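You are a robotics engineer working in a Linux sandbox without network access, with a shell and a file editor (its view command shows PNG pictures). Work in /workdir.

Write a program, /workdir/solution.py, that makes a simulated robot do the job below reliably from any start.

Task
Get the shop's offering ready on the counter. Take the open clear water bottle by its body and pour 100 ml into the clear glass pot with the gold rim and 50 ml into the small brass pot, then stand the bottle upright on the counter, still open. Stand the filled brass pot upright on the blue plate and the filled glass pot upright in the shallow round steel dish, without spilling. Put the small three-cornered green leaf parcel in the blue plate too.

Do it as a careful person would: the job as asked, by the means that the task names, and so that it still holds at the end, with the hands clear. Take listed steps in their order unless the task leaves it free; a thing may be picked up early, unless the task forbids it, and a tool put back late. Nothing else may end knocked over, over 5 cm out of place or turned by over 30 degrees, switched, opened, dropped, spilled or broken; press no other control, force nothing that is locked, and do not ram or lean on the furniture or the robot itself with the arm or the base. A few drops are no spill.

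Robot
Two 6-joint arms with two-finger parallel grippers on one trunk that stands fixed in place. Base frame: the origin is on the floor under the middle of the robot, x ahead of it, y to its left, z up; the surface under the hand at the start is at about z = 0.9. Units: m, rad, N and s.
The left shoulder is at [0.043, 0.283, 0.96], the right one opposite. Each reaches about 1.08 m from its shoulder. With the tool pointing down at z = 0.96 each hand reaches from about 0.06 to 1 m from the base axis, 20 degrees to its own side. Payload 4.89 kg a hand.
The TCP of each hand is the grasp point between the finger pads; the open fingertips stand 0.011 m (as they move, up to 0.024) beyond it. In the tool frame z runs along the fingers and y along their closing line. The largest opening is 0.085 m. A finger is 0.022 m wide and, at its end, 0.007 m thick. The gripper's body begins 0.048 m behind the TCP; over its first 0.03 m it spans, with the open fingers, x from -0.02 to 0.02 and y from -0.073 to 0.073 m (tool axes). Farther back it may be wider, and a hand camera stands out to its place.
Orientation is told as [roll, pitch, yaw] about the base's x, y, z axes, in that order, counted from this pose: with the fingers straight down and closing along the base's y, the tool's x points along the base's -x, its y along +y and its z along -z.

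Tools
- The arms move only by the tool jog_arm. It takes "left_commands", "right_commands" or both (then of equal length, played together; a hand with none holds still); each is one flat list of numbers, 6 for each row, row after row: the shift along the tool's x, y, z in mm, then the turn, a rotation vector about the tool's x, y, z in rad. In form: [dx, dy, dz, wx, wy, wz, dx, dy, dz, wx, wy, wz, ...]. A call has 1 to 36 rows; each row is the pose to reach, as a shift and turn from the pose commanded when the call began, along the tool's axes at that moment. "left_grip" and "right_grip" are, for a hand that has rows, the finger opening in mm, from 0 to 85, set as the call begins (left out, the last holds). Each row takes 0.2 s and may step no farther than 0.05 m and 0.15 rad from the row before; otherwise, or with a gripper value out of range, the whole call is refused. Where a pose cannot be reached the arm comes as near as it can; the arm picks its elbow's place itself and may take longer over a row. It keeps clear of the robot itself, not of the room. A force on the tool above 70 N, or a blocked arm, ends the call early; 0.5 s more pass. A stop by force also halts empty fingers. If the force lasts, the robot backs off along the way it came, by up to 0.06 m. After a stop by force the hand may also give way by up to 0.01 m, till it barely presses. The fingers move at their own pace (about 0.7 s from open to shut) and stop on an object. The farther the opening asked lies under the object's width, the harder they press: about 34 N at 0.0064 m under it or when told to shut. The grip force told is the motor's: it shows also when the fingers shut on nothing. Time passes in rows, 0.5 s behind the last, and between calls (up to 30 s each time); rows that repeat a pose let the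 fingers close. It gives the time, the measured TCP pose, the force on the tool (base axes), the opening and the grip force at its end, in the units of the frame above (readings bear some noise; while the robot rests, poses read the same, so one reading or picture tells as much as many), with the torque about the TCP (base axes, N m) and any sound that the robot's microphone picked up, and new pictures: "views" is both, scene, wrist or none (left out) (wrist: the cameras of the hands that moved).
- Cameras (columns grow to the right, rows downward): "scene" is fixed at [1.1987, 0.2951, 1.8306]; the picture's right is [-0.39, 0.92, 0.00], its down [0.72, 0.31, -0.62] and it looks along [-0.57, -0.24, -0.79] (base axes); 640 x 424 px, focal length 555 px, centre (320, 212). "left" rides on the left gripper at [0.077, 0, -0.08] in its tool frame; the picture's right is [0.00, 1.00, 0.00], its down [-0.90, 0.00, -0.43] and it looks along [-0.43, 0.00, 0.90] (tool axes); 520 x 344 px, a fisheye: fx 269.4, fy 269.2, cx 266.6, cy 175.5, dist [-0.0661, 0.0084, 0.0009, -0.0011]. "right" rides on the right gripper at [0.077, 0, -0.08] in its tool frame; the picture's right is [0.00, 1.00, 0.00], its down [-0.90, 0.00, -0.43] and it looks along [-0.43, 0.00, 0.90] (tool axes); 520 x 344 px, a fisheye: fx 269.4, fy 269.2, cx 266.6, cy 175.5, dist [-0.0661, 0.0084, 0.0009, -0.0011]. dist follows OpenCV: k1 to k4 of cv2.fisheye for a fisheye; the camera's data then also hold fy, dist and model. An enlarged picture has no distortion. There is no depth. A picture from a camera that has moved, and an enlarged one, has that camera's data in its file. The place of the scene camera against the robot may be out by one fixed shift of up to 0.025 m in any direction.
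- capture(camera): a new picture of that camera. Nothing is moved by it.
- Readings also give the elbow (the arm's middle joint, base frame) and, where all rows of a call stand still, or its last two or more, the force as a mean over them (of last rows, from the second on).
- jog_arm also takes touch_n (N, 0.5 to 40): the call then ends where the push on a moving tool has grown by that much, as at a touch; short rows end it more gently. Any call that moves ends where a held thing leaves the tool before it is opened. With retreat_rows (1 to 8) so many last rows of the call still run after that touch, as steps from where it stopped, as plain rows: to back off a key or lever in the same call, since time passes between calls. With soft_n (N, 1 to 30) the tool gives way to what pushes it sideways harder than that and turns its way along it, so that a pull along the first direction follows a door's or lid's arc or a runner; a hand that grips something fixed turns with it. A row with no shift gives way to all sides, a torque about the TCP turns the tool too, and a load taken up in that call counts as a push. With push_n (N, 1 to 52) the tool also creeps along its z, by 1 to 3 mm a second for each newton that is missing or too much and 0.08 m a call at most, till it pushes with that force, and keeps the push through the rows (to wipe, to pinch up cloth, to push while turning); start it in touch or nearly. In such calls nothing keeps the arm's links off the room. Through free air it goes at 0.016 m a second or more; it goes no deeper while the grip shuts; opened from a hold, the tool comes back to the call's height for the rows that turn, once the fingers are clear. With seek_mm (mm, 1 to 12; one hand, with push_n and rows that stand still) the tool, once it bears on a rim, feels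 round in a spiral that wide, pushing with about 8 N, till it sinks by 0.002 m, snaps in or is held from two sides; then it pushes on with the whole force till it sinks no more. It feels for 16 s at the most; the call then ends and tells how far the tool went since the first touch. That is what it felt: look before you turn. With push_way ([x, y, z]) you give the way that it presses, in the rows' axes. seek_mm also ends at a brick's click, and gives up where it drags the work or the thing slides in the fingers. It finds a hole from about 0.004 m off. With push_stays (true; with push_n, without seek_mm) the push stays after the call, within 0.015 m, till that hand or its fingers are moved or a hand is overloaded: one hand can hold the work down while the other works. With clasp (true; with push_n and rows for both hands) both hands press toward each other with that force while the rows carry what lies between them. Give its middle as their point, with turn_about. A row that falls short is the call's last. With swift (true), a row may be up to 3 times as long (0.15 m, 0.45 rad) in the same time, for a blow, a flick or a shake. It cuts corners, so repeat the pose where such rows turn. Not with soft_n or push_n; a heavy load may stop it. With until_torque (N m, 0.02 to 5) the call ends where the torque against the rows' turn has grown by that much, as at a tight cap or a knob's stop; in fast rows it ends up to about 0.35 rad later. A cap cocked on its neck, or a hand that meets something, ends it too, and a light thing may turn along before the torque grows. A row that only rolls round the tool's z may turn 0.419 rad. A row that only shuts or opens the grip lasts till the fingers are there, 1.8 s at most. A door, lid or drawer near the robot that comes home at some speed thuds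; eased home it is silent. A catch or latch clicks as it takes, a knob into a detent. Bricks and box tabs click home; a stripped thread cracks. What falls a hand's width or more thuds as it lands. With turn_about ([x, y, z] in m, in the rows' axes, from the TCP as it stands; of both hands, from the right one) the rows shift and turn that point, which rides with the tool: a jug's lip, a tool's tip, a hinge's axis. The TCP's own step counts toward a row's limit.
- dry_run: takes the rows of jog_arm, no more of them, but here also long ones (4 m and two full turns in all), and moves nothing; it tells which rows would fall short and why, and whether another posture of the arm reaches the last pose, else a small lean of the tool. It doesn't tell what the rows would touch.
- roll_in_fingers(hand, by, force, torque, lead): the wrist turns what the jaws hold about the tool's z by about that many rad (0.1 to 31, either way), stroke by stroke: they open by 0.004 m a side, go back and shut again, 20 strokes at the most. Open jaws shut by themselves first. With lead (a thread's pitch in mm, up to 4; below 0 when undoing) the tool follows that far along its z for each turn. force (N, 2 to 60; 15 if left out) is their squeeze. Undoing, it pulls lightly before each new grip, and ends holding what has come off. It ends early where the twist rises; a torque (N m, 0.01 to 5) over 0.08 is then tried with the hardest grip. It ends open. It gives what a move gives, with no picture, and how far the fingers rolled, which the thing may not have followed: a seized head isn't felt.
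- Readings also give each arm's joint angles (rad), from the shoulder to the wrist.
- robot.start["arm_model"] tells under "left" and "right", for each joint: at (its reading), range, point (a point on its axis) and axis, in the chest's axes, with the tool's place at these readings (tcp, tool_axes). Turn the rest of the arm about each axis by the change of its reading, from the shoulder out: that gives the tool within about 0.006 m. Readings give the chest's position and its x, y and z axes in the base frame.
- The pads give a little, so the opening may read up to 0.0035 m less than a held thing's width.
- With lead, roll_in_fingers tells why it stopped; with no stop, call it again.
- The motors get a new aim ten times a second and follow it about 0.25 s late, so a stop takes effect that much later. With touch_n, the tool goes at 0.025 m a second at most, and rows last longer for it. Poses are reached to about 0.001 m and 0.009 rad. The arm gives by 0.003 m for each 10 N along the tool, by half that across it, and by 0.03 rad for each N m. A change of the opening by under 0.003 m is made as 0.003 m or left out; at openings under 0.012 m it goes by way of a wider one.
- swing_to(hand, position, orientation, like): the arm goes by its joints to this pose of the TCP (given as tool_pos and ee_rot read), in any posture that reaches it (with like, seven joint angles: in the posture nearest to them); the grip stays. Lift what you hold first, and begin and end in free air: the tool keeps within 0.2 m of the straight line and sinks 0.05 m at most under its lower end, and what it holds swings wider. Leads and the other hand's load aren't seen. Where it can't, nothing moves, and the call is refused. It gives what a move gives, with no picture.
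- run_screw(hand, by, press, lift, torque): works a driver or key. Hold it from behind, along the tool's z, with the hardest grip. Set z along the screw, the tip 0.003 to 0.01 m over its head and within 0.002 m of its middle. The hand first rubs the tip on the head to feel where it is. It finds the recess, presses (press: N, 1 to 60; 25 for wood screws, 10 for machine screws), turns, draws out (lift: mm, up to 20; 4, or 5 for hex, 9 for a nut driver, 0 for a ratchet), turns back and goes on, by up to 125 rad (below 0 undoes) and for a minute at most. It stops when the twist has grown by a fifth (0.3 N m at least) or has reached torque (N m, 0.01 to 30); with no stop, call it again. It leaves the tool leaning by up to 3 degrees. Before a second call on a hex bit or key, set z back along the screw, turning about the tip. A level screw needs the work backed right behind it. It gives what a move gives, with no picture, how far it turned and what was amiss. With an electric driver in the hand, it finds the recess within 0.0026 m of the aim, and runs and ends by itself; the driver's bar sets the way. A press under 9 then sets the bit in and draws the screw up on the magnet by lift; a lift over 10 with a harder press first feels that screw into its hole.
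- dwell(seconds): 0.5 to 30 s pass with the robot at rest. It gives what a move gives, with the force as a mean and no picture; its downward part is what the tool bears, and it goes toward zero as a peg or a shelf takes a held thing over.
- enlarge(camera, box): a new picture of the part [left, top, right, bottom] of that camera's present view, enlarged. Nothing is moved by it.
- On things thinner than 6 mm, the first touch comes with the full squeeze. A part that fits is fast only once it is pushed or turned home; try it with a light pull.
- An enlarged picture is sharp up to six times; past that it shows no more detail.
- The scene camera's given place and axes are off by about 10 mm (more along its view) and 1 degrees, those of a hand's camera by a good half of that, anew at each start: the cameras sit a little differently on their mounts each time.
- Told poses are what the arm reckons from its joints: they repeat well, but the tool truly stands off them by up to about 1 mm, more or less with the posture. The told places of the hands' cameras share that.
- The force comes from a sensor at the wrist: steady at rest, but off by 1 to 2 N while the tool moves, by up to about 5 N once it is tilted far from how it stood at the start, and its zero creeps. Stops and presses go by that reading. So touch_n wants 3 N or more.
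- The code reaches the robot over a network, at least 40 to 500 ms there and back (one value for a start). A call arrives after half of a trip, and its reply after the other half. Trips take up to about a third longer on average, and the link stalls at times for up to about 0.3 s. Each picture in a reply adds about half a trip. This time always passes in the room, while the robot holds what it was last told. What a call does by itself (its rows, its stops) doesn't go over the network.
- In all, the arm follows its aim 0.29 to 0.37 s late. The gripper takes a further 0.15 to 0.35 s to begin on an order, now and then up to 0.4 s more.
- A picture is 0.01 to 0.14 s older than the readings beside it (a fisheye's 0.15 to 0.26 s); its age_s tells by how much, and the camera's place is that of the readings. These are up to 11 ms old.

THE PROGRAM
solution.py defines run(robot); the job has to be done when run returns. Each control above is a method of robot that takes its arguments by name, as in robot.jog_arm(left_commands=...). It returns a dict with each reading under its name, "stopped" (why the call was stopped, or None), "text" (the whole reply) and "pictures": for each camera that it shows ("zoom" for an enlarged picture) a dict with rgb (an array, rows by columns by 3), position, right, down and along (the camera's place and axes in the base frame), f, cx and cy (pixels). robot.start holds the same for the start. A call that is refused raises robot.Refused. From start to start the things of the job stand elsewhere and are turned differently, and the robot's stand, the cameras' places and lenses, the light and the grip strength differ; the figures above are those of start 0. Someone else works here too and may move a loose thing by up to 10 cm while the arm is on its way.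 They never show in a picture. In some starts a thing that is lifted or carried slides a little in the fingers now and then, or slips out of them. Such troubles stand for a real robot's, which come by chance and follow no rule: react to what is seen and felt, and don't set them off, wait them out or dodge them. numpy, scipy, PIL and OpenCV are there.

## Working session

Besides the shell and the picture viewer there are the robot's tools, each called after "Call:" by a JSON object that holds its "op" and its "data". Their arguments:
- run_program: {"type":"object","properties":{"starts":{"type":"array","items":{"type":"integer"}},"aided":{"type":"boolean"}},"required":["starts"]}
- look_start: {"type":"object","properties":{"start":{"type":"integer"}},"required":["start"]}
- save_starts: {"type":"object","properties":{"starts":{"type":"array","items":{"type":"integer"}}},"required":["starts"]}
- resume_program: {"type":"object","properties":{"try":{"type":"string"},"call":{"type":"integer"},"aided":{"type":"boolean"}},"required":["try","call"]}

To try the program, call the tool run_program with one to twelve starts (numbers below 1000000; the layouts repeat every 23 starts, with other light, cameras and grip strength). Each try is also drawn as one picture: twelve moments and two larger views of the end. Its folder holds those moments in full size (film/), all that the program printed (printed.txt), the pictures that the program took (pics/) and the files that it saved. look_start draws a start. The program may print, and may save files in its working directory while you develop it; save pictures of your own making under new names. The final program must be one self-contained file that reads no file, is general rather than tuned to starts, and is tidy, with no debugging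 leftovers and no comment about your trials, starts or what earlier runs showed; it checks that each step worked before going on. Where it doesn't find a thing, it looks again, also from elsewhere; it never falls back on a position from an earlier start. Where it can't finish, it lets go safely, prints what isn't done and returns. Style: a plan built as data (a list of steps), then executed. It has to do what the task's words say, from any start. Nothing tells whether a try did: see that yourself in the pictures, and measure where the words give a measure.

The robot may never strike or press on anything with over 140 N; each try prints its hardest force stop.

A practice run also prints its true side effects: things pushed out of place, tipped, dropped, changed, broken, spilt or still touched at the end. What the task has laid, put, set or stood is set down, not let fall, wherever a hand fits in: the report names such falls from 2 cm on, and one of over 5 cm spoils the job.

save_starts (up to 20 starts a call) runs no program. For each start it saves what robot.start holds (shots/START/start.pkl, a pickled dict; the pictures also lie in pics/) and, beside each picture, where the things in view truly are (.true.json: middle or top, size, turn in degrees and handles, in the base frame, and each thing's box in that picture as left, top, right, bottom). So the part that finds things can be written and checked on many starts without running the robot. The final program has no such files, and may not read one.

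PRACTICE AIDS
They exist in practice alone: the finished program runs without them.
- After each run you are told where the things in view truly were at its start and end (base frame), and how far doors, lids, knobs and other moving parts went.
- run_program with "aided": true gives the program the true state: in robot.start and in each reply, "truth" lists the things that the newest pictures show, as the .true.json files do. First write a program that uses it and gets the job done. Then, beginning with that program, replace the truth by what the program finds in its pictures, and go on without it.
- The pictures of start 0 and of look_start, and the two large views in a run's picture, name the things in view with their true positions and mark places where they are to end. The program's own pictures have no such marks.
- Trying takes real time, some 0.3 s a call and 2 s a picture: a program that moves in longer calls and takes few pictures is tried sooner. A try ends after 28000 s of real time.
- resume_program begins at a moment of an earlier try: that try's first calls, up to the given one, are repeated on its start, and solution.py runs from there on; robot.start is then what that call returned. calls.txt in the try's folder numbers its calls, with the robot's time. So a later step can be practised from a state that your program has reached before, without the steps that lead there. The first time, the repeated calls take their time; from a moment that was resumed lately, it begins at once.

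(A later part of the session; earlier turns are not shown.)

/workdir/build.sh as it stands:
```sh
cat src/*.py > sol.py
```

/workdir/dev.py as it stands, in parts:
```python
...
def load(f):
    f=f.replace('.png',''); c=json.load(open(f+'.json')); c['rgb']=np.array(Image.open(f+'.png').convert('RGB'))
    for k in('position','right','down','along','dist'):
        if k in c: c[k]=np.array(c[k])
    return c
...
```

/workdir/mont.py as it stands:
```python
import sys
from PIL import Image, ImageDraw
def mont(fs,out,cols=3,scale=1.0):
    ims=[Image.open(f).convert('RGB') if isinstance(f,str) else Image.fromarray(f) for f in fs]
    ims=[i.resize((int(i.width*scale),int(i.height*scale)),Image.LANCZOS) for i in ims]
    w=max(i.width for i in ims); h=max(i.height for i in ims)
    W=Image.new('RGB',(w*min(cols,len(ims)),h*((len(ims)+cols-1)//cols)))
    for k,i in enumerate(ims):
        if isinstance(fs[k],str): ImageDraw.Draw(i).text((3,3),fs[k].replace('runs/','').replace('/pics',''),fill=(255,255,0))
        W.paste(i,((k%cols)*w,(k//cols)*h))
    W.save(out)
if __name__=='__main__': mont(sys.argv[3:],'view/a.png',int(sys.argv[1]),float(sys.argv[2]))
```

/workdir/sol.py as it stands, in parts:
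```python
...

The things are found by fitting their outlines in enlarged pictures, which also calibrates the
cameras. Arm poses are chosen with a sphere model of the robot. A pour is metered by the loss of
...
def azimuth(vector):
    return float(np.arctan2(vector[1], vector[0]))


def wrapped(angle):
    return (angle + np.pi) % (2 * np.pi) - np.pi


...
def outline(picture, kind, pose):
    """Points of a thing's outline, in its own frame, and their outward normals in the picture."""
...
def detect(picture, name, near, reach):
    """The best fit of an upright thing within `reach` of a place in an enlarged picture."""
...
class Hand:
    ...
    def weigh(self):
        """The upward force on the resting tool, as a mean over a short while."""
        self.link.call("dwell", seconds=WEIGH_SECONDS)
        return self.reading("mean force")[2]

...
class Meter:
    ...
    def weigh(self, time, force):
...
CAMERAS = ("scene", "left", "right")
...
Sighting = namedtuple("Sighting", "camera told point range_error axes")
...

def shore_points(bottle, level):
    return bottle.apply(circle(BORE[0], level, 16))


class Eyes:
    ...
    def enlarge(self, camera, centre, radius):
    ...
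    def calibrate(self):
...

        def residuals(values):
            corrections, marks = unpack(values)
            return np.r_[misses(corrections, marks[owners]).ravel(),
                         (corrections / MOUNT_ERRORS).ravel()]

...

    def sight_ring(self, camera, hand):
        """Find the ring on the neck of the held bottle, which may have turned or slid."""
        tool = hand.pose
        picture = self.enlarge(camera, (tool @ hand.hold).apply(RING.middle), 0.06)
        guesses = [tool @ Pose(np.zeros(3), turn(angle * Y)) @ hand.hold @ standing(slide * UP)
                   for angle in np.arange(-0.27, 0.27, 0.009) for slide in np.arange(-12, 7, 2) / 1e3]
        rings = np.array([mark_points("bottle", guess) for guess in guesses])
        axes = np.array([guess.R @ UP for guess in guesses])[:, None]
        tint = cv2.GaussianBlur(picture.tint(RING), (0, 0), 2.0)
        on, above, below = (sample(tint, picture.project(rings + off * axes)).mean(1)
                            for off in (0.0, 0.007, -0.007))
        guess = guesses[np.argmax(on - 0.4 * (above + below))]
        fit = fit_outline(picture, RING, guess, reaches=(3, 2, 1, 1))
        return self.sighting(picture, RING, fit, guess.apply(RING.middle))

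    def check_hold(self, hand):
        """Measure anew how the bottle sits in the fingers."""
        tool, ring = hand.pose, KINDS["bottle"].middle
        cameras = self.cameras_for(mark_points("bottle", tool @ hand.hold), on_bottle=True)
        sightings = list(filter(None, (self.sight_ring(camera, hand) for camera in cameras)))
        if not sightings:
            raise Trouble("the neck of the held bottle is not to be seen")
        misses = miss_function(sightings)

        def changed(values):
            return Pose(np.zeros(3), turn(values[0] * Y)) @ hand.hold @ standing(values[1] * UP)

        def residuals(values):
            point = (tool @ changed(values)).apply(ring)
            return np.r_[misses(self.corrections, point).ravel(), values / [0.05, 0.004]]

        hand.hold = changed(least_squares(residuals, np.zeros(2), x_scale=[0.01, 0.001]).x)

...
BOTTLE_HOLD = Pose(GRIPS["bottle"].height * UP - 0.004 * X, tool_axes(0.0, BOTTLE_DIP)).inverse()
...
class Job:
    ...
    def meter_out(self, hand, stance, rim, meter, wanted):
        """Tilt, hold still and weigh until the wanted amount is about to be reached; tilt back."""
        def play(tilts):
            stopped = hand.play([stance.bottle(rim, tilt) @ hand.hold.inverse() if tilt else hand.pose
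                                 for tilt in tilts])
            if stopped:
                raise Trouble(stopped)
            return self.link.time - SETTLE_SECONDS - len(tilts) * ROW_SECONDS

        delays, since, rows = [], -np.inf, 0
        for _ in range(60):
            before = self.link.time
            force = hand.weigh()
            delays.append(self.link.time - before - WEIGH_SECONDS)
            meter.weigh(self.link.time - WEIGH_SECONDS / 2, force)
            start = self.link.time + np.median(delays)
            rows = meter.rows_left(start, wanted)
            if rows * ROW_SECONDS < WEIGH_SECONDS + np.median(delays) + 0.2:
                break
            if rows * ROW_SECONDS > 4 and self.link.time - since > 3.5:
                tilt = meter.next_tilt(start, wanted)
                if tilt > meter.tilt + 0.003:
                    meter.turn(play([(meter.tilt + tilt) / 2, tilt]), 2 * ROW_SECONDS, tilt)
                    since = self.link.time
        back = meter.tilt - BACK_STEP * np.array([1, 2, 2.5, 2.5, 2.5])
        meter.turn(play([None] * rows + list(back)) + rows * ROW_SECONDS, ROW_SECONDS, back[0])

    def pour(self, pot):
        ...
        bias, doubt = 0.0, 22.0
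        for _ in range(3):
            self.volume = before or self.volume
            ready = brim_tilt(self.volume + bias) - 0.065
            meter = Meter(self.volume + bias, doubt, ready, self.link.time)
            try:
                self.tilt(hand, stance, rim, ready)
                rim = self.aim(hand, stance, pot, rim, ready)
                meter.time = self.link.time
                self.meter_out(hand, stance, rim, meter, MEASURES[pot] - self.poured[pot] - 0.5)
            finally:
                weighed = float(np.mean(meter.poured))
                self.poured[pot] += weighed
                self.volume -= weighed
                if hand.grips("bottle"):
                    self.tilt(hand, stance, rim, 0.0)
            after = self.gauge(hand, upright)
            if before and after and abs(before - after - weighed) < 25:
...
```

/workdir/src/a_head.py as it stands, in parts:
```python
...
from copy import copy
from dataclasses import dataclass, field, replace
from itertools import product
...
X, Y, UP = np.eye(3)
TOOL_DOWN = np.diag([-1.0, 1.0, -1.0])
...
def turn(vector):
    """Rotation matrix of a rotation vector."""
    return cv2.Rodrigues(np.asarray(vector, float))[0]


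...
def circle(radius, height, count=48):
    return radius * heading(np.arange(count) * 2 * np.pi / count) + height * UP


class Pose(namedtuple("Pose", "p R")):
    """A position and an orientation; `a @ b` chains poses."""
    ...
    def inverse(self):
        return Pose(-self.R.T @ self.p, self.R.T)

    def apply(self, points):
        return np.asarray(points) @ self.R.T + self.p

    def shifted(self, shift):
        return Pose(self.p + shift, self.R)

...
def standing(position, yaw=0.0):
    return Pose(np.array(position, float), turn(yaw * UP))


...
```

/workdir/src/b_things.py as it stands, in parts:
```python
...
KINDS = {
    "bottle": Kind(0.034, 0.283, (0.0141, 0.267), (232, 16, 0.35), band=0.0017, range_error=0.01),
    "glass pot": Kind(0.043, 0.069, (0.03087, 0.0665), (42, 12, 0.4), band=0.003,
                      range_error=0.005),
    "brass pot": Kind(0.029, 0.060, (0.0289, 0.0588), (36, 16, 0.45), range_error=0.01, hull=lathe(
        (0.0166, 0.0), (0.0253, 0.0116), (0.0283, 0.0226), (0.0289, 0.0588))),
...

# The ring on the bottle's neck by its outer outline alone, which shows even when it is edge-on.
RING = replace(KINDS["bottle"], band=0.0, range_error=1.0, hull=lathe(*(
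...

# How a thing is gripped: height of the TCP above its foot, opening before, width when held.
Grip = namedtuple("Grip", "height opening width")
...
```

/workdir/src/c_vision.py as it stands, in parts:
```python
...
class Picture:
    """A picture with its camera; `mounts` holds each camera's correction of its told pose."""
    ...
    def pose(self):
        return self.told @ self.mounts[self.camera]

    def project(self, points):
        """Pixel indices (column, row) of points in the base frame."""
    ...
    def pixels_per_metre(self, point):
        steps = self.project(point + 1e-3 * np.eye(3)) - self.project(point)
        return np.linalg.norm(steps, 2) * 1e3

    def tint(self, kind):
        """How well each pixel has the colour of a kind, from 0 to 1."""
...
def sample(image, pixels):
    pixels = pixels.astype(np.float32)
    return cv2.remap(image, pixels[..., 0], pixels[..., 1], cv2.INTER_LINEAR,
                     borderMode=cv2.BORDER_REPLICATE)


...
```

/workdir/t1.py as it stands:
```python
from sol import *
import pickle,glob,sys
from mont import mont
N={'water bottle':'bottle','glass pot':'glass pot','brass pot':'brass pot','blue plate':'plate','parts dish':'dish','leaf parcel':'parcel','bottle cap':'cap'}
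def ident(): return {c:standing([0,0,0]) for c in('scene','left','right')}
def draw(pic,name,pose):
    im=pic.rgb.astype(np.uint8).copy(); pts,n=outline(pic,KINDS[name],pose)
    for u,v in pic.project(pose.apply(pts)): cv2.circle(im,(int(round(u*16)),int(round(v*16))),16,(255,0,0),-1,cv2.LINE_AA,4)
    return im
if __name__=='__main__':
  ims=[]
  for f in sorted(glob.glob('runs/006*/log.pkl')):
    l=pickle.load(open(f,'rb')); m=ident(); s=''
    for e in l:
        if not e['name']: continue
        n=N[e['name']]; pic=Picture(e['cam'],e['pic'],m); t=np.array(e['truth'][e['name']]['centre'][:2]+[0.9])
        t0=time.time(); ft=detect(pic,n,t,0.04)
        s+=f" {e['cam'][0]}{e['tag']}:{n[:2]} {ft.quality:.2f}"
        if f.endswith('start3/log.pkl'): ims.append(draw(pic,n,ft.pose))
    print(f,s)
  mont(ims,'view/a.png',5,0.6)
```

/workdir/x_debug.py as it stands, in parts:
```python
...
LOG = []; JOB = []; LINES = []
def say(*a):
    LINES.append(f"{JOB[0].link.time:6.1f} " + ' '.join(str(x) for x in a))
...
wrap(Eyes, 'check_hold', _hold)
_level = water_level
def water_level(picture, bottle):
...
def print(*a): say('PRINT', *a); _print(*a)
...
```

View /workdir/view/a.png

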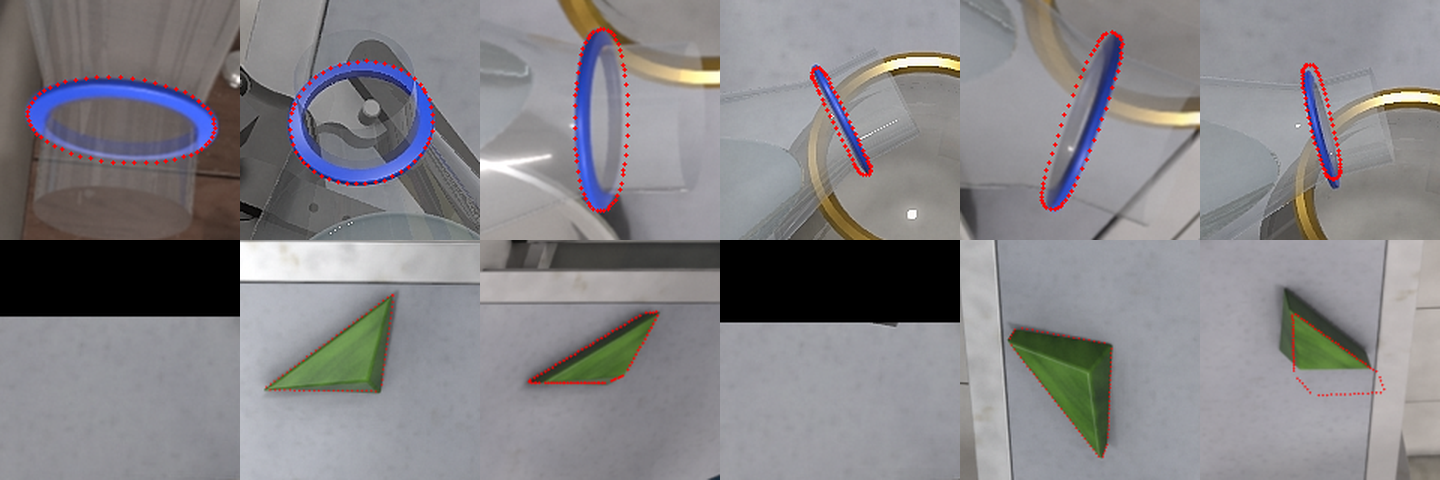

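```bash
cd /workdir; python3 - <<'E'
import re
def sub(f,a,b,n=1):
    s=open(f).read(); assert s.count(a)>=1,(f,a); open(f,'w').write(s.replace(a,b) if n==0 else s.replace(a,b,n))
sub('src/a_head.py','from dataclasses import dataclass, field, replace','from dataclasses import dataclass, field')
s=open('src/b_things.py').read(); i=s.index("# The ring on the bottle's neck"); j=s.index('# How a thing is gripped'); open('src/b_things.py','w').write(s[:i]+s[j:])
s=open('src/f_eyes.py').read(); i=s.index("    def sight_ring"); j=s.index('    def check_hold')
s=s[:i]+'''    def sight_ring(self, camera, hand):
        """Find the ring on the neck of the held bottle, which may have turned or slid."""
        tool = hand.pose
        picture = self.enlarge(camera, (tool @ hand.hold).apply(KINDS["bottle"].middle), 0.06)
        guesses = [tool @ slid(hand.hold, angle, slide) for angle, slide
                   in product(np.arange(-0.27, 0.27, 0.009), np.arange(-6, 5) * 0.002)]
        centre, quality = match_ring(picture, guesses)
        seen = picture.pose.inverse().apply(centre)
        return Sighting(camera, picture.told, seen, 1.0, None) if quality > 0.22 else None

'''+s[j:]
s=s.replace('''        def changed(values):
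            return Pose(np.zeros(3), turn(values[0] * Y)) @ hand.hold @ standing(values[1] * UP)

        def residuals(values):
            point = (tool @ changed(values)).apply(ring)''','''        def residuals(values):
            point = (tool @ slid(hand.hold, *values)).apply(ring)''')
s=s.replace("hand.hold = changed(least_squares(residuals, np.zeros(2), x_scale=[0.01, 0.001]).x)","hand.hold = slid(hand.hold, *least_squares(residuals, np.zeros(2), x_scale=[0.01, 0.001]).x)")
s=s.replace('''def shore_points(''','''def slid(hold, angle, slide):
    """The bottle's pose in the tool after it has turned between the pads and slid along itself."""
    return Pose(np.zeros(3), turn(angle * Y)) @ hold @ standing(slide * UP)


def shore_points(''',1)
open('src/f_eyes.py','w').write(s)
open('src/c_vision.py','a').write('''
def match_ring(picture, guesses):
    """The middle of the bottle's ring and how plain it is, from guesses at the bottle's pose."""
    kind = KINDS["bottle"]
    scale = picture.pixels_per_metre(guesses[0].apply(kind.middle))
    fine, coarse = (cv2.GaussianBlur(picture.tint(kind), (0, 0), blur * scale)
                    for blur in (0.001, 0.004))

    def best(rings):
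        scores = sample(fine - coarse, picture.project(rings)).mean(1)
        return rings[scores.argmax()], scores.max()

    ring, _ = best(np.array([guess.apply(circle(*kind.mark, 32)) for guess in guesses]))
    steps = np.arange(-16, 17) * 0.00025
    shifts = np.array(list(product(steps, steps, [0.0]))) @ picture.pose.R.T
    ring, quality = best(ring + shifts[:, None])
    return ring.mean(0), quality

''')
sub('x_debug.py',"_level = water_level","""_ring = match_ring
def match_ring(picture, guesses):
    r = _ring(picture, guesses); say('  ring', picture.camera, round(r[1], 2), r[0].round(4), f'#{sum(e[0]=="call" for e in LOG)}'); return r
_level = water_level""")
E
sh build.sh
cat > t10.py <<'E'
from sol import *
import sol, pickle, dev, mont
L=pickle.load(open('runs/009_start23/log.pkl','rb'))
calls=[e for e in L if e[0]=='call']
ident={c:standing(np.zeros(3)) for c in CAMERAS}
ims=[]
for f,cam,n in ((99,'right',88),(100,'scene',88),(107,'right',94),(108,'scene',94),(140,'right',123),(141,'scene',123)):
    pic=Picture(cam,dev.load(f'runs/009_start23/pics/{f:03d}_zoom'),ident)
    r=calls[n-1][3]
    tool=Pose(np.array(r['left_tool_pos']),Rotation.from_euler('xyz',r['left_ee_rot']).as_matrix()@TOOL_DOWN)
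    b=tool@BOTTLE_HOLD
    c,q=match_ring(pic,[b.shifted(pic.pose.R@[dx,dy,0]) for dx in np.arange(-.02,.021,.002) for dy in np.arange(-.02,.021,.002)]); print(f,q)
    im=pic.rgb.astype(np.uint8).copy()
    for u,v in pic.project(circle(.0141,0,24)@b.R.T+c): cv2.circle(im,(int(round(u)),int(round(v))),1,(255,0,0),-1)
    u,v=pic.project(c).astype(int); ims.append(np.pad(im,((80,80),(80,80),(0,0)))[v:v+160,u:u+160])
mont.mont(ims,'view/a.png',6,1.3)
for f in (27,50):
    im=dev.load(f'runs/009_start23/pics/{f:03d}_zoom')['rgb'].astype(np.float32); h=cv2.cvtColor(cv2.GaussianBlur(im,(0,0),.6),cv2.COLOR_RGB2HSV)
    H,W=im.shape[:2]; row=h[H//2-14,W//2-70:W//2+40:5]; print(np.round(row*[1,100,1]).astype(int).tolist())
E
python3 t10.py
```

```text
99 0.44792116
100 0.55086905
107 0.3235075
108 0.5397083
140 0.34249017
141 0.42563754
[[8, 3, 171], [4, 3, 171], [9, 3, 171], [9, 3, 169], [4, 3, 165], [15, 4, 161], [16, 5, 156], [22, 5, 157], [17, 4, 157], [8, 4, 156], [13, 4, 154], [3, 3, 151], [7, 4, 151], [10, 3, 150], [2, 4, 148], [8, 4, 147], [7, 4, 148], [4, 4, 148], [14, 4, 148], [6, 4, 148], [8, 4, 147], [2, 3, 147]]
[[254, 4, 166], [254, 5, 166], [254, 5, 166], [252, 4, 163], [263, 4, 162], [258, 4, 162], [162, 2, 149], [96, 32, 101], [92, 57, 117], [93, 57, 120], [93, 55, 116], [93, 55, 116], [92, 53, 122], [91, 54, 129], [91, 53, 133], [91, 52, 130], [92, 52, 124], [93, 52, 121], [93, 52, 121], [91, 55, 133], [92, 56, 130], [91, 57, 128]]
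```

View /workdir/view/a.png

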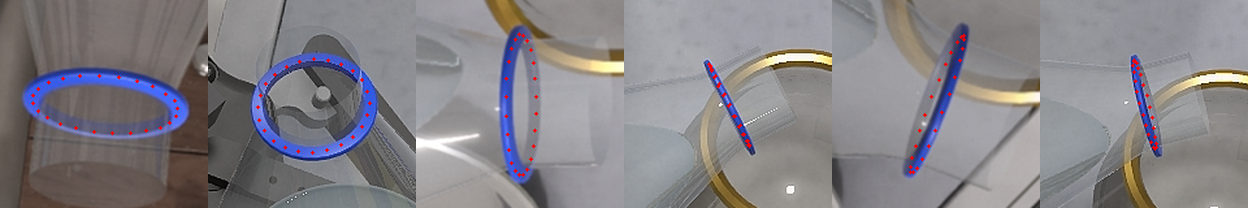

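```bash
cd /workdir; cat > t11.py <<'E'
from t1 import *
import sol, time
ims=[];Q={}
for tint in ((98,24,.3),(105,32,.2),(110,36,.16)):
  KINDS['parcel'].tint=tint; qs=[]; es=[]; row=[]
  for f in sorted(glob.glob('runs/006*/log.pkl')):
    l=pickle.load(open(f,'rb')); m=ident()
    for e in l:
        if e['name']!='leaf parcel': continue
        pic=Picture(e['cam'],e['pic'],m); tr=e['truth'][e['name']]; t=np.array(tr['centre'][:2]+[0.9])
        ft=detect(pic,'parcel',t,0.04); qs.append(ft.quality); es.append(np.degrees(wrapped(azimuth(ft.pose.R@X)-np.radians(tr['turn']))))
        if tint[0]==105 and len(ims)<24:
            im=pic.rgb.astype(np.uint8).copy(); pts,n=outline(pic,KINDS['parcel'],ft.pose)
            for u,v in pic.project(ft.pose.apply(pts)): cv2.circle(im,(int(round(u)),int(round(v))),1,(255,0,0),-1)
            u,v=pic.project(ft.pose.p).astype(int); h=int(.065*pic.pixels_per_metre(ft.pose.p)); ims.append(cv2.resize(np.pad(im,((h,h),(h,h),(0,0)))[v:v+2*h,u:u+2*h],(170,170),interpolation=cv2.INTER_AREA))
  print(tint,np.round(qs,2).tolist(),np.round(es).astype(int).tolist())
mont(ims,'view/a.png',8,1)
E
python3 t11.py
```

```text
Traceback (most recent call last):
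  File "/workdir/t11.py", line 11, in <module>
    ft=detect(pic,'parcel',t,0.04); qs.append(ft.quality); es.append(np.degrees(wrapped(azimuth(ft.pose.R@X)-np.radians(tr['turn']))))
                                                                                                                        ~~^^^^^^^^
KeyError: 'turn'
```

View /workdir/view/a.png

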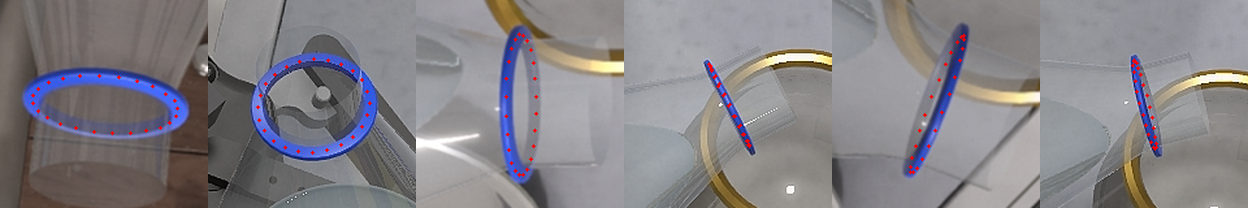

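```bash
cd /workdir; python3 -c "
import pickle,glob
l=pickle.load(open(sorted(glob.glob('runs/006*/log.pkl'))[0],'rb'))
print([e['truth'][e['name']] for e in l if e['name']=='leaf parcel'][0])"; sed -i "s/tr\['turn'\]/tr['yaw']/" t11.py; python3 t11.py
```

```text
{'name': 'leaf parcel', 'centre': [0.533, 0.241, 0.91], 'size': [0.095, 0.049, 0.02], 'yaw': 128.0, 'tilt': 0, 'foot_top_z': [0.9, 0.92]}
(98, 24, 0.3) [0.92, 0.81, 0.92, 0.94, 0.88, 0.93, 0.94, 0.8, 1.0, 0.6, 0.74, 0.95, 0.71, 0.99, 0.78, 0.91, 1.0, 0.71, 0.86, 1.0, 0.81, 1.0, 0.73, 0.83, 0.73, 0.99, 0.95, 0.67, 0.89, 0.6] [-2, -3, -3, -3, -1, -2, -2, -2, -2, -2, -2, -3, -3, -3, -2, -3, -3, -2, -2, -2, -2, -2, -2, -2, -1, -3, -3, -2, -2, -2]
(105, 32, 0.2) [0.92, 0.89, 0.92, 0.87, 0.84, 0.93, 0.9, 0.85, 1.0, 0.58, 0.78, 0.95, 0.81, 0.99, 0.83, 0.9, 1.0, 0.71, 0.87, 1.0, 0.81, 1.0, 0.73, 0.79, 0.68, 0.94, 0.93, 0.73, 1.0, 0.68] [-2, -3, -3, -3, -1, -2, -2, -2, -2, -3, -2, -3, -2, -3, -2, -3, -3, -2, -2, -2, -2, -2, -2, -2, -3, -3, -3, -3, -2, -3]
(110, 36, 0.16) [0.92, 0.92, 0.92, 0.88, 0.86, 0.92, 0.88, 0.8, 1.0, 0.64, 0.8, 0.95, 0.84, 1.0, 0.85, 0.9, 1.0, 0.71, 0.86, 1.0, 0.82, 1.0, 0.73, 0.79, 0.65, 0.92, 0.93, 0.92, 1.0, 0.83] [-2, -3, -3, -3, -1, -2, -2, -2, -2, -3, -2, -3, -2, -3, -2, -3, -3, -2, -3, -2, -2, -2, -2, -2, -3, -3, -3, -3, -2, -3]
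```

View /workdir/view/a.png

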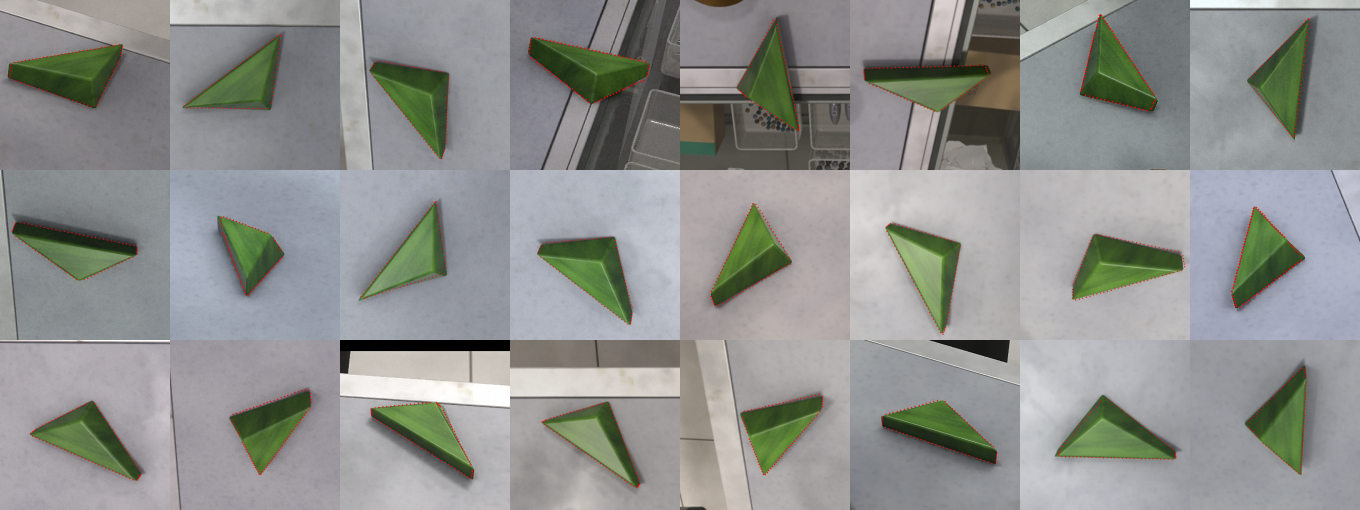

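```bash
cd /workdir; python3 - <<'E'
def sub(f,a,b,n=1):
    s=open(f).read(); assert s.count(a)>=1,(f,a); open(f,'w').write(s.replace(a,b) if n==0 else s.replace(a,b,n))
sub('src/b_things.py','(98, 24, 0.3)','(106, 33, 0.2)')
sub('src/h_job.py','''                meter.time = self.link.time
''','''                hand.weigh()
''')
E
cat > ed.py <<'E'
def sub(f,a,b,n=1):
    f='src/'+f if not f.startswith('x_') else f
    s=open(f).read(); assert s.count(a)>=1,(f,a); open(f,'w').write(s.replace(a,b) if n==0 else s.replace(a,b,n))
def between(f,a,b,new):
    f='src/'+f if not f.startswith('x_') else f
    s=open(f).read(); i=s.index(a); j=s.index(b,i+1) if b else len(s); open(f,'w').write(s[:i]+new+s[j:])
E
echo 'sh build.sh; cat sol.py x_debug.py > solution.py; python3 -c "import solution"' > dev.sh; sh dev.sh
```

```text
(no output)
```

Call:
{"op": "run_program", "data": {"starts": [23], "aided": true}}

```text
start 23: the program ran to its end; ended at 411 s after 398 calls; force stops 0; side effects: none; picture: runs/010_start23/film.png
truly, at the start (base frame, m): water bottle middle [0.647, 0.05, 1.041], turned -74.0 degrees; glass pot middle [0.683, -0.223, 0.934], turned 20.0 degrees; brass pot middle [0.74, 0.186, 0.93], turned 148.0 degrees; counter top top [0.823, 0.05, 0.9], turned -90.0 degrees; blue plate middle [0.714, 0.422, 0.913], turned -95.0 degrees; parts dish middle [0.668, -0.387, 0.911], turned -117.0 degrees; leaf parcel middle [0.533, 0.241, 0.91], turned 128.0 degrees
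truly, at the end (base frame, m): water bottle middle [0.652, 0.012, 1.041], turned -64.0 degrees; glass pot middle [0.668, -0.387, 0.938], turned 5.0 degrees; brass pot middle [0.679, 0.422, 0.934], turned 163.0 degrees; counter top top [0.823, 0.05, 0.9], turned -90.0 degrees; blue plate middle [0.714, 0.422, 0.913], turned -95.0 degrees; parts dish middle [0.668, -0.387, 0.911], turned -117.0 degrees; leaf parcel middle [0.746, 0.441, 0.914], turned 132.0 degrees
truly, parts that move: medium silver reel rotor turns from 0 (shut) to 360 (open) degrees: -0 at the start, -0 to -0 on the way, -0 at the end; large silver reel bail turns from 0 (shut) to 118 (open) degrees: -0 at the start, -0 to -0 on the way, -0 at the end; medium silver reel bail turns from 0 (shut) to 118 (open) degrees: -0 at the start, -0 to -0 on the way, -0 at the end; medium silver reel anti-reverse switch turns from -22 (shut) to 22 (open) degrees: -22 at the start, -22 to -22 on the way, -22 at the end; small silver reel rotor turns from 0 (shut) to 360 (open) degrees: -0 at the start, -0 to -0 on the way, -0 at the end; small silver reel crank turns from 0 (shut) to 360 (open) degrees: -0 at the start, -0 to -0 on the way, -0 at the end; bronze reel rotor turns from 0 (shut) to 360 (open) degrees: -0 at the start, -0 to -0 on the way, -0 at the end; bronze reel anti-reverse switch turns from -22 (shut) to 22 (open) degrees: -22 at the start, -22 to -22 on the way, -22 at the end
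pour 50 ml into the brass pot: the brass pot is no longer under the bottle
pour 50 ml into the brass pot: the brass pot is no longer under the bottle
Done: 98 ml in the glass pot, 52 ml in the brass pot
```

```bash
cd /workdir; sed -n '/STEP pour 100/,$p' runs/010_start23/log.txt | grep -vE "  (at|see|route) " | cut -c1-150 | head -190
```

```text
  26.6 STEP pour 100 ml into the glass pot
  26.6   level left [0.1778 0.5736] 565.5 #53
  26.6   level right [0.1778 0.5829] 565.5 #54
  26.6   level scene [0.1782 0.622 ] 566.8 #55
  26.6 VOLUME 565.7870146106661
  51.4 SEIZED left bottle 0.0632 26.8
  67.5 STANCE left glass pot [ 30. -65.] 0.0
  69.2   ring right 0.44 [ 0.5619 -0.2939  1.1813] #86
  69.2   ring scene 0.55 [ 0.5598 -0.2917  1.1768] #87
  69.2   hold turn -0.19 ring [-0.5  0.   0.5] w 0.0632 err [0.9 0.  0.6] 0.4 0
  70.8   level right [0.1788 0.6513] 568.8 #89
  70.8   level scene [0.175  0.7577] 556.5 #90
  70.8 VOLUME 567.2637338282012
  77.0   ring right 0.32 [ 0.661  -0.2423  1.0045] #92
  77.0   ring scene 0.54 [ 0.6591 -0.2397  1.0061] #93
  77.0   hold turn 0.19 ring [ 0.5  0.  -1.3] w 0.0632 err [ 0.3 -1.3 -1. ] 77.2 77
  81.3   weigh -6.03 poured 0.0+-0.1 excess -77+-22
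  82.6   turn 83.32 poured 1.7+-1.1
  83.7   weigh -6.09 poured 21.1+-7.3 excess 71+-15
  84.9   weigh -5.97 poured 29.7+-5.3 excess 50+-7
  86.0   weigh -5.91 poured 34.0+-4.3 excess 38+-5
  87.2   weigh -5.83 poured 41.2+-3.7 excess 32+-5
  88.4   turn 84.81 poured 49.4+-4.3
  89.5   weigh -5.08 poured 65.9+-4.9 excess 69+-3
  90.6   weigh -4.97 poured 78.4+-4.8 excess 56+-5
  91.8   weigh -4.87 poured 88.4+-4.7 excess 46+-5
  94.1   turn 78.51 poured 97.1+-5.0
 100.1   ring right 0.42 [ 0.5622 -0.2953  1.183 ] #111
 100.1   ring scene 0.52 [ 0.5604 -0.2933  1.1796] #112
 100.1   hold turn -0.2 ring [-0.5  0.   0.4] w 0.0632 err [ 1.2 -0.5  0.5] 0.2 0
 101.8   level right [0.1498 0.6954] 475.5 #114
 101.8   level scene [0.1506 0.7142] 478.0 #115
 101.8 VOLUME 475.80987325102274
 108.1   ring right 0.33 [ 0.6624 -0.2419  0.9928] #117
 108.1   ring scene 0.46 [ 0.6606 -0.2387  0.9946] #118
 108.1   hold turn 0.05 ring [ 0.1  0.  -1.3] w 0.0632 err [ 0.3 -0.9 -1.5] 80.4 81
 112.6   weigh -5.15 poured 0.0+-0.0 excess -130+-10
 113.8   turn 83.95 poured 0.0+-0.0
 115.0   weigh -4.82 poured 0.8+-1.0 excess 6+-9
 116.1   weigh -4.83 poured 1.1+-1.4 excess 4+-9
 117.3   weigh -4.83 poured 1.1+-1.5 excess 2+-8
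 118.5   weigh -4.82 poured 1.2+-1.5 excess 1+-8
 119.6   weigh -4.80 poured 2.0+-1.9 excess 2+-9
 120.8   weigh -4.81 poured 2.1+-2.0 excess 1+-9
 121.9   weigh -4.80 poured 2.6+-2.1 excess 2+-9
 123.1   weigh -4.79 poured 3.4+-2.3 excess 3+-9
 124.3   weigh -4.81 poured 3.0+-2.2 excess 0+-10
 125.4   weigh -4.81 poured 2.6+-2.1 excess -2+-11
 126.6   weigh -4.81 poured 2.4+-2.1 excess -3+-12
 127.7   weigh -4.83 poured 1.9+-1.8 excess -6+-13
 128.9   weigh -4.80 poured 2.1+-1.9 excess -5+-14
 130.1   weigh -4.81 poured 2.1+-1.9 excess -6+-14
 131.2   weigh -4.80 poured 2.3+-1.9 excess -6+-14
 132.4   weigh -4.78 poured 2.8+-2.1 excess -4+-15
 133.6   weigh -4.81 poured 2.5+-2.0 excess -6+-15
 134.7   weigh -4.84 poured 2.1+-1.8 excess -8+-15
 135.9   turn 84.18 poured 2.2+-1.9
 137.0   weigh -5.17 poured 2.7+-2.2 excess 1+-14
 138.2   weigh -5.16 poured 3.2+-2.4 excess 1+-14
 139.3   weigh -5.17 poured 3.3+-2.5 excess -1+-15
 140.5   weigh -5.16 poured 3.5+-2.6 excess -2+-15
 141.6   weigh -5.16 poured 3.8+-2.7 excess -3+-15
 142.8   weigh -5.14 poured 4.7+-3.0 excess -0+-14
 143.9   weigh -5.11 poured 6.5+-3.2 excess 4+-10
 145.7   turn 77.88 poured 6.9+-3.3
 151.7   ring right 0.42 [ 0.562  -0.2938  1.1833] #154
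 151.7   ring scene 0.53 [ 0.5599 -0.2922  1.1794] #155
 151.7   hold turn -0.02 ring [-0.   0.   0.4] w 0.0629 err [0.8 0.1 0.5] 0.1 0
 153.3   level right [0.1488 0.7204] 472.3 #157
 153.3   level scene [0.1498 0.6982] 475.5 #158
 153.3 VOLUME 472.67764526898
 153.3 POURED {'glass pot': 98.34944088020079, 'brass pot': 0.0}
 153.3 STEP pour 50 ml into the brass pot
 168.3 STANCE left brass pot [ 45. -65.] 0.0
 170.0   ring right 0.43 [0.641  0.0852 1.181 ] #179
 170.0   ring scene 0.53 [0.6418 0.086  1.1812] #180
 170.0   hold turn 0.16 ring [0.4 0.  0.5] w 0.0629 err [ 0.6 -0.2  0.7] 0.1 0
 171.7   level right [0.1488 0.537 ] 472.3 #182
 171.7   level scene [0.1476 0.7326] 468.4 #183
 171.7 VOLUME 470.22100502607856
 178.0   ring right 0.32 [0.7241 0.1668 0.9924] #185
 178.0   ring scene 0.34 [0.7227 0.1678 0.9934] #186
 178.0   hold turn 0.11 ring [ 0.3  0.  -0.3] w 0.0632 err [ 1.3 -0.1 -1. ] 80.2 80
 184.3 PRINT pour 50 ml into the brass pot: the brass pot is no longer under the bottle
 191.3 STANCE left brass pot [ 60. -65.] 0.0
 193.0   ring right 0.36 [0.6666 0.064  1.1832] #205
 193.0   ring scene 0.51 [0.6704 0.0635 1.1815] #206
 193.0   hold turn -0.14 ring [-0.4  0.   0.3] w 0.0629 err [0.6 0.3 0.2] 0.3 0
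 194.6   level right [0.1494 0.5572] 474.2 #208
 194.6   level scene [0.1492 0.7135] 473.5 #209
 194.6 VOLUME 473.8801379427999
 200.9   ring right 0.31 [0.713  0.1665 1.007 ] #211
 200.9   ring scene 0.34 [0.7293 0.1626 0.9954] #212
 200.9   hold turn -0.6 ring [-1.6  0.  -0.1] w 0.0632 err [ 0.4  0.4 -0.8] 79.4 80
 207.3 PRINT pour 50 ml into the brass pot: the brass pot is no longer under the bottle
 216.5 STANCE left brass pot [ 45. -65.] 0.0
 217.9   ring right 0.54 [0.6433 0.0848 1.1815] #230
 217.9   ring scene 0.52 [0.6426 0.0856 1.1819] #231
 217.9   hold turn 0.23 ring [0.6 0.  0.2] w 0.0629 err [ 1.2 -0.6  0.6] 0.8 1
 219.8   level right [0.1458 0.6766] 462.6 #233
 219.8   level scene [0.1472 0.7196] 467.1 #234
 219.8 VOLUME 466.8277510079157
 226.0   ring right 0.34 [0.7222 0.1661 0.9949] #236
 226.0   ring scene 0.34 [0.7223 0.1672 0.9944] #237
 226.0   hold turn -0.08 ring [-0.2  0.  -0.9] w 0.0632 err [ 0.3 -0.9 -1.1] 79.6 80
 230.1   weigh -5.01 poured 0.0+-0.0 excess -126+-22
 231.4   turn 85.18 poured 0.8+-0.6
 232.6   weigh -4.51 poured 14.0+-6.3 excess 55+-16
 233.9   weigh -4.49 poured 9.7+-4.8 excess 25+-10
 235.1   weigh -4.45 poured 11.8+-3.7 excess 21+-6
 236.3   turn 86.21 poured 16.1+-4.6
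 237.4   weigh -4.64 poured 25.9+-5.5 excess 51+-4
 238.5   weigh -4.52 poured 36.8+-6.1 excess 44+-5
 241.2   turn 79.91 poured 46.7+-7.0
 247.3   ring right 0.55 [0.6419 0.0863 1.1812] #252
 247.3   ring scene 0.52 [0.6408 0.0862 1.1829] #253
 247.3   hold turn 0.1 ring [0.3 0.  0.3] w 0.0629 err [1.4 0.4 0.9] 0.1 0
 248.9   level right [0.1276 0.6676] 404.1 #255
 248.9   level scene [0.1298 0.5941] 411.1 #256
 248.9 VOLUME 410.7567293721856
 248.9 POURED {'glass pot': 98.34944088020079, 'brass pot': 52.341177948401835}
 248.9 STEP stand the bottle on the counter
 258.4   ring scene 0.54 [0.6515 0.0118 1.1808] #264
 258.4   ring right 0.35 [0.6519 0.0115 1.181 ] #265
 258.4   hold turn 0.15 ring [0.4 0.  0.2] w 0.0629 err [0.9 0.2 0.3] 0.1 0
 262.6   lower True [0.6489 0.0129 1.0102]
 266.5 STEP stand the brass pot on the plate
 284.7   lower False [0.7412 0.1859 0.9431]
 288.3 SEIZED left brass pot 0.0577 26.8
 302.3   lower True [0.6797 0.4221 0.9474]
 306.1 STEP stand the glass pot in the dish
 325.1   lower False [ 0.6838 -0.2237  0.9711]
 328.5 SEIZED right glass pot 0.0632 26.8
 339.2 SEARCH ['dish'] missing ['dish']
 346.4   lower True [ 0.6692 -0.387   0.9768]
 350.0 STEP put the parcel in the plate
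 370.7   lower False [0.5293 0.2494 0.9257]
 375.0 SEIZED left parcel 0.038 26.7
 391.3   lower True [0.7585 0.4473 0.9449]
 395.3 STEP clear the hands and check the offering
 411.0 PRINT Done: 98 ml in the glass pot, 52 ml in the brass pot
```

View /workdir/runs/010_start23/film.png

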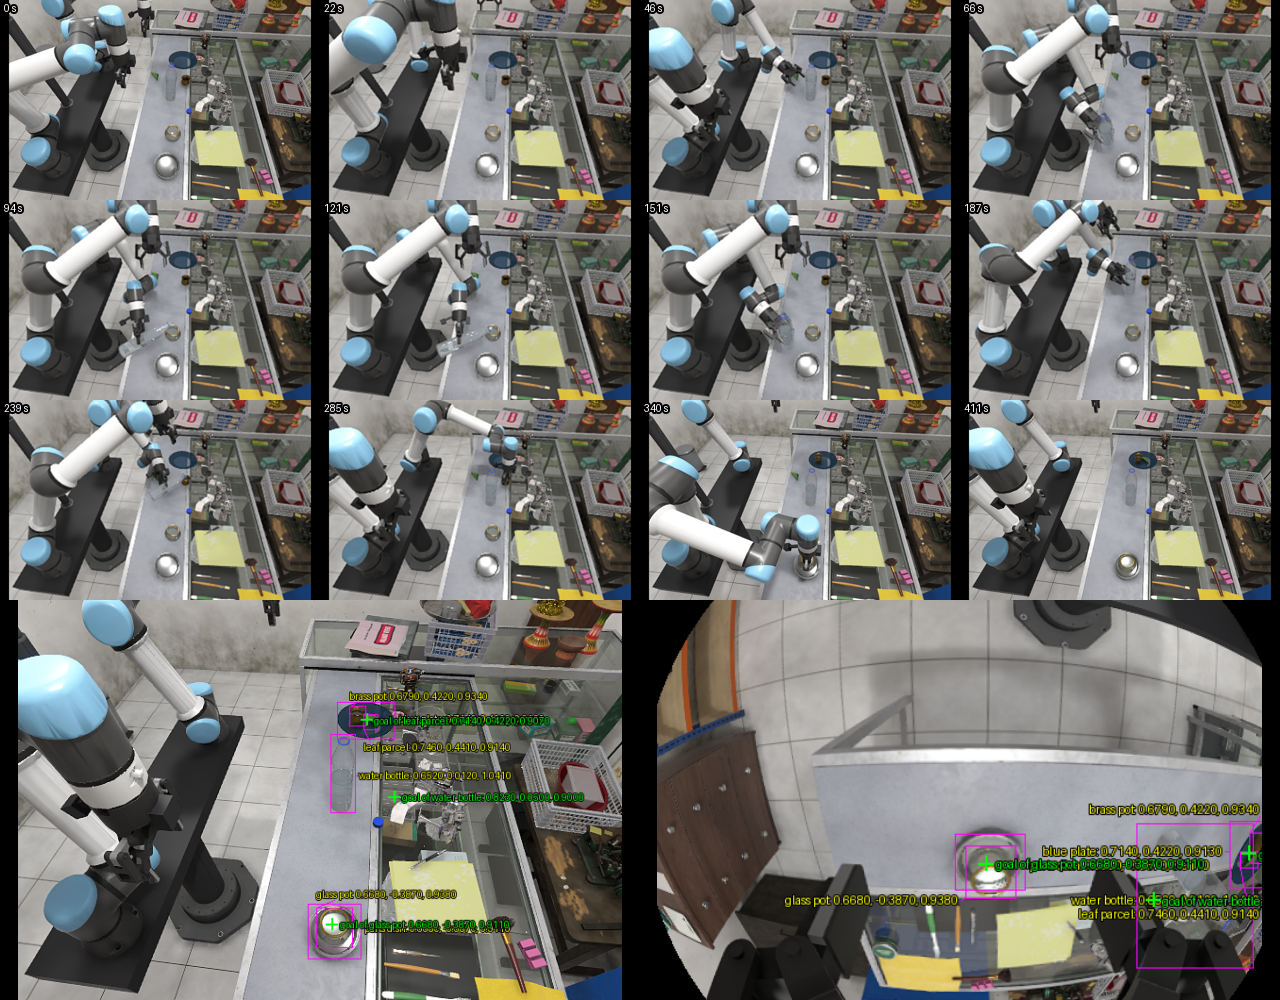

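```bash
cd /workdir
cat > rl.py <<'E'
from sol import *
import pickle, glob, sys
from mont import mont
def load(run):
    L=pickle.load(open(glob.glob(f'runs/{run}*/log.pkl')[0],'rb')); return L,[e for e in L if e[0]=='call']
def pic(call,mount=None):
    (k,d),=call[3]['pictures'].items(); cam=call[2]['camera']
    return Picture(cam,{**d,'rgb':cv2.imdecode(d['rgb'],1)[...,::-1].copy()},{cam:Pose(*mount) if mount else standing(np.zeros(3))})
def entries(L,kind):
    n=0
    for e in L:
        if e[0]=='call': n+=1; last=e
        elif e[0]==kind: yield n,last,e
def dots(im,px,col=(255,0,0)):
    for u,v in px: cv2.circle(im,(int(round(u*16)),int(round(v*16))),14,col,-1,cv2.LINE_AA,4)
def crop(p,im,c,r,size):
    u,v=p.project(c).astype(int); h=int(r*p.pixels_per_metre(c)); return cv2.resize(np.pad(im,((h,h),(h,h),(0,0)))[max(v,0):max(v,0)+2*h,max(u,0):max(u,0)+2*h],(size,size),interpolation=cv2.INTER_CUBIC)
def label(im,s): cv2.putText(im,s,(3,14),0,0.45,(255,255,0),1); return im
E
cat > t12.py <<'E'
from rl import *
L,C=load(sys.argv[1]); ims=[]
for n,call,e in entries(L,'level'):
    if len(sys.argv)>2 and str(n) not in sys.argv[2:]: continue
    p=pic(call,e[4]); b=Pose(*e[3]); im=p.rgb.astype(np.uint8).copy()
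    dots(im,p.project(b.p+circle(.032,e[2][0],16)))
    ims.append(label(crop(p,im,b.p+e[2][0]*UP,.043,330),f'{n} {p.camera} {e[2][0]:.4f} q{e[2][1]:.2f}'))
mont(ims,'view/a.png',4,1)
E
python3 t12.py 010 55 89 90 115 182 183 233 234 208 209 255 256
```

```text
(no output)
```

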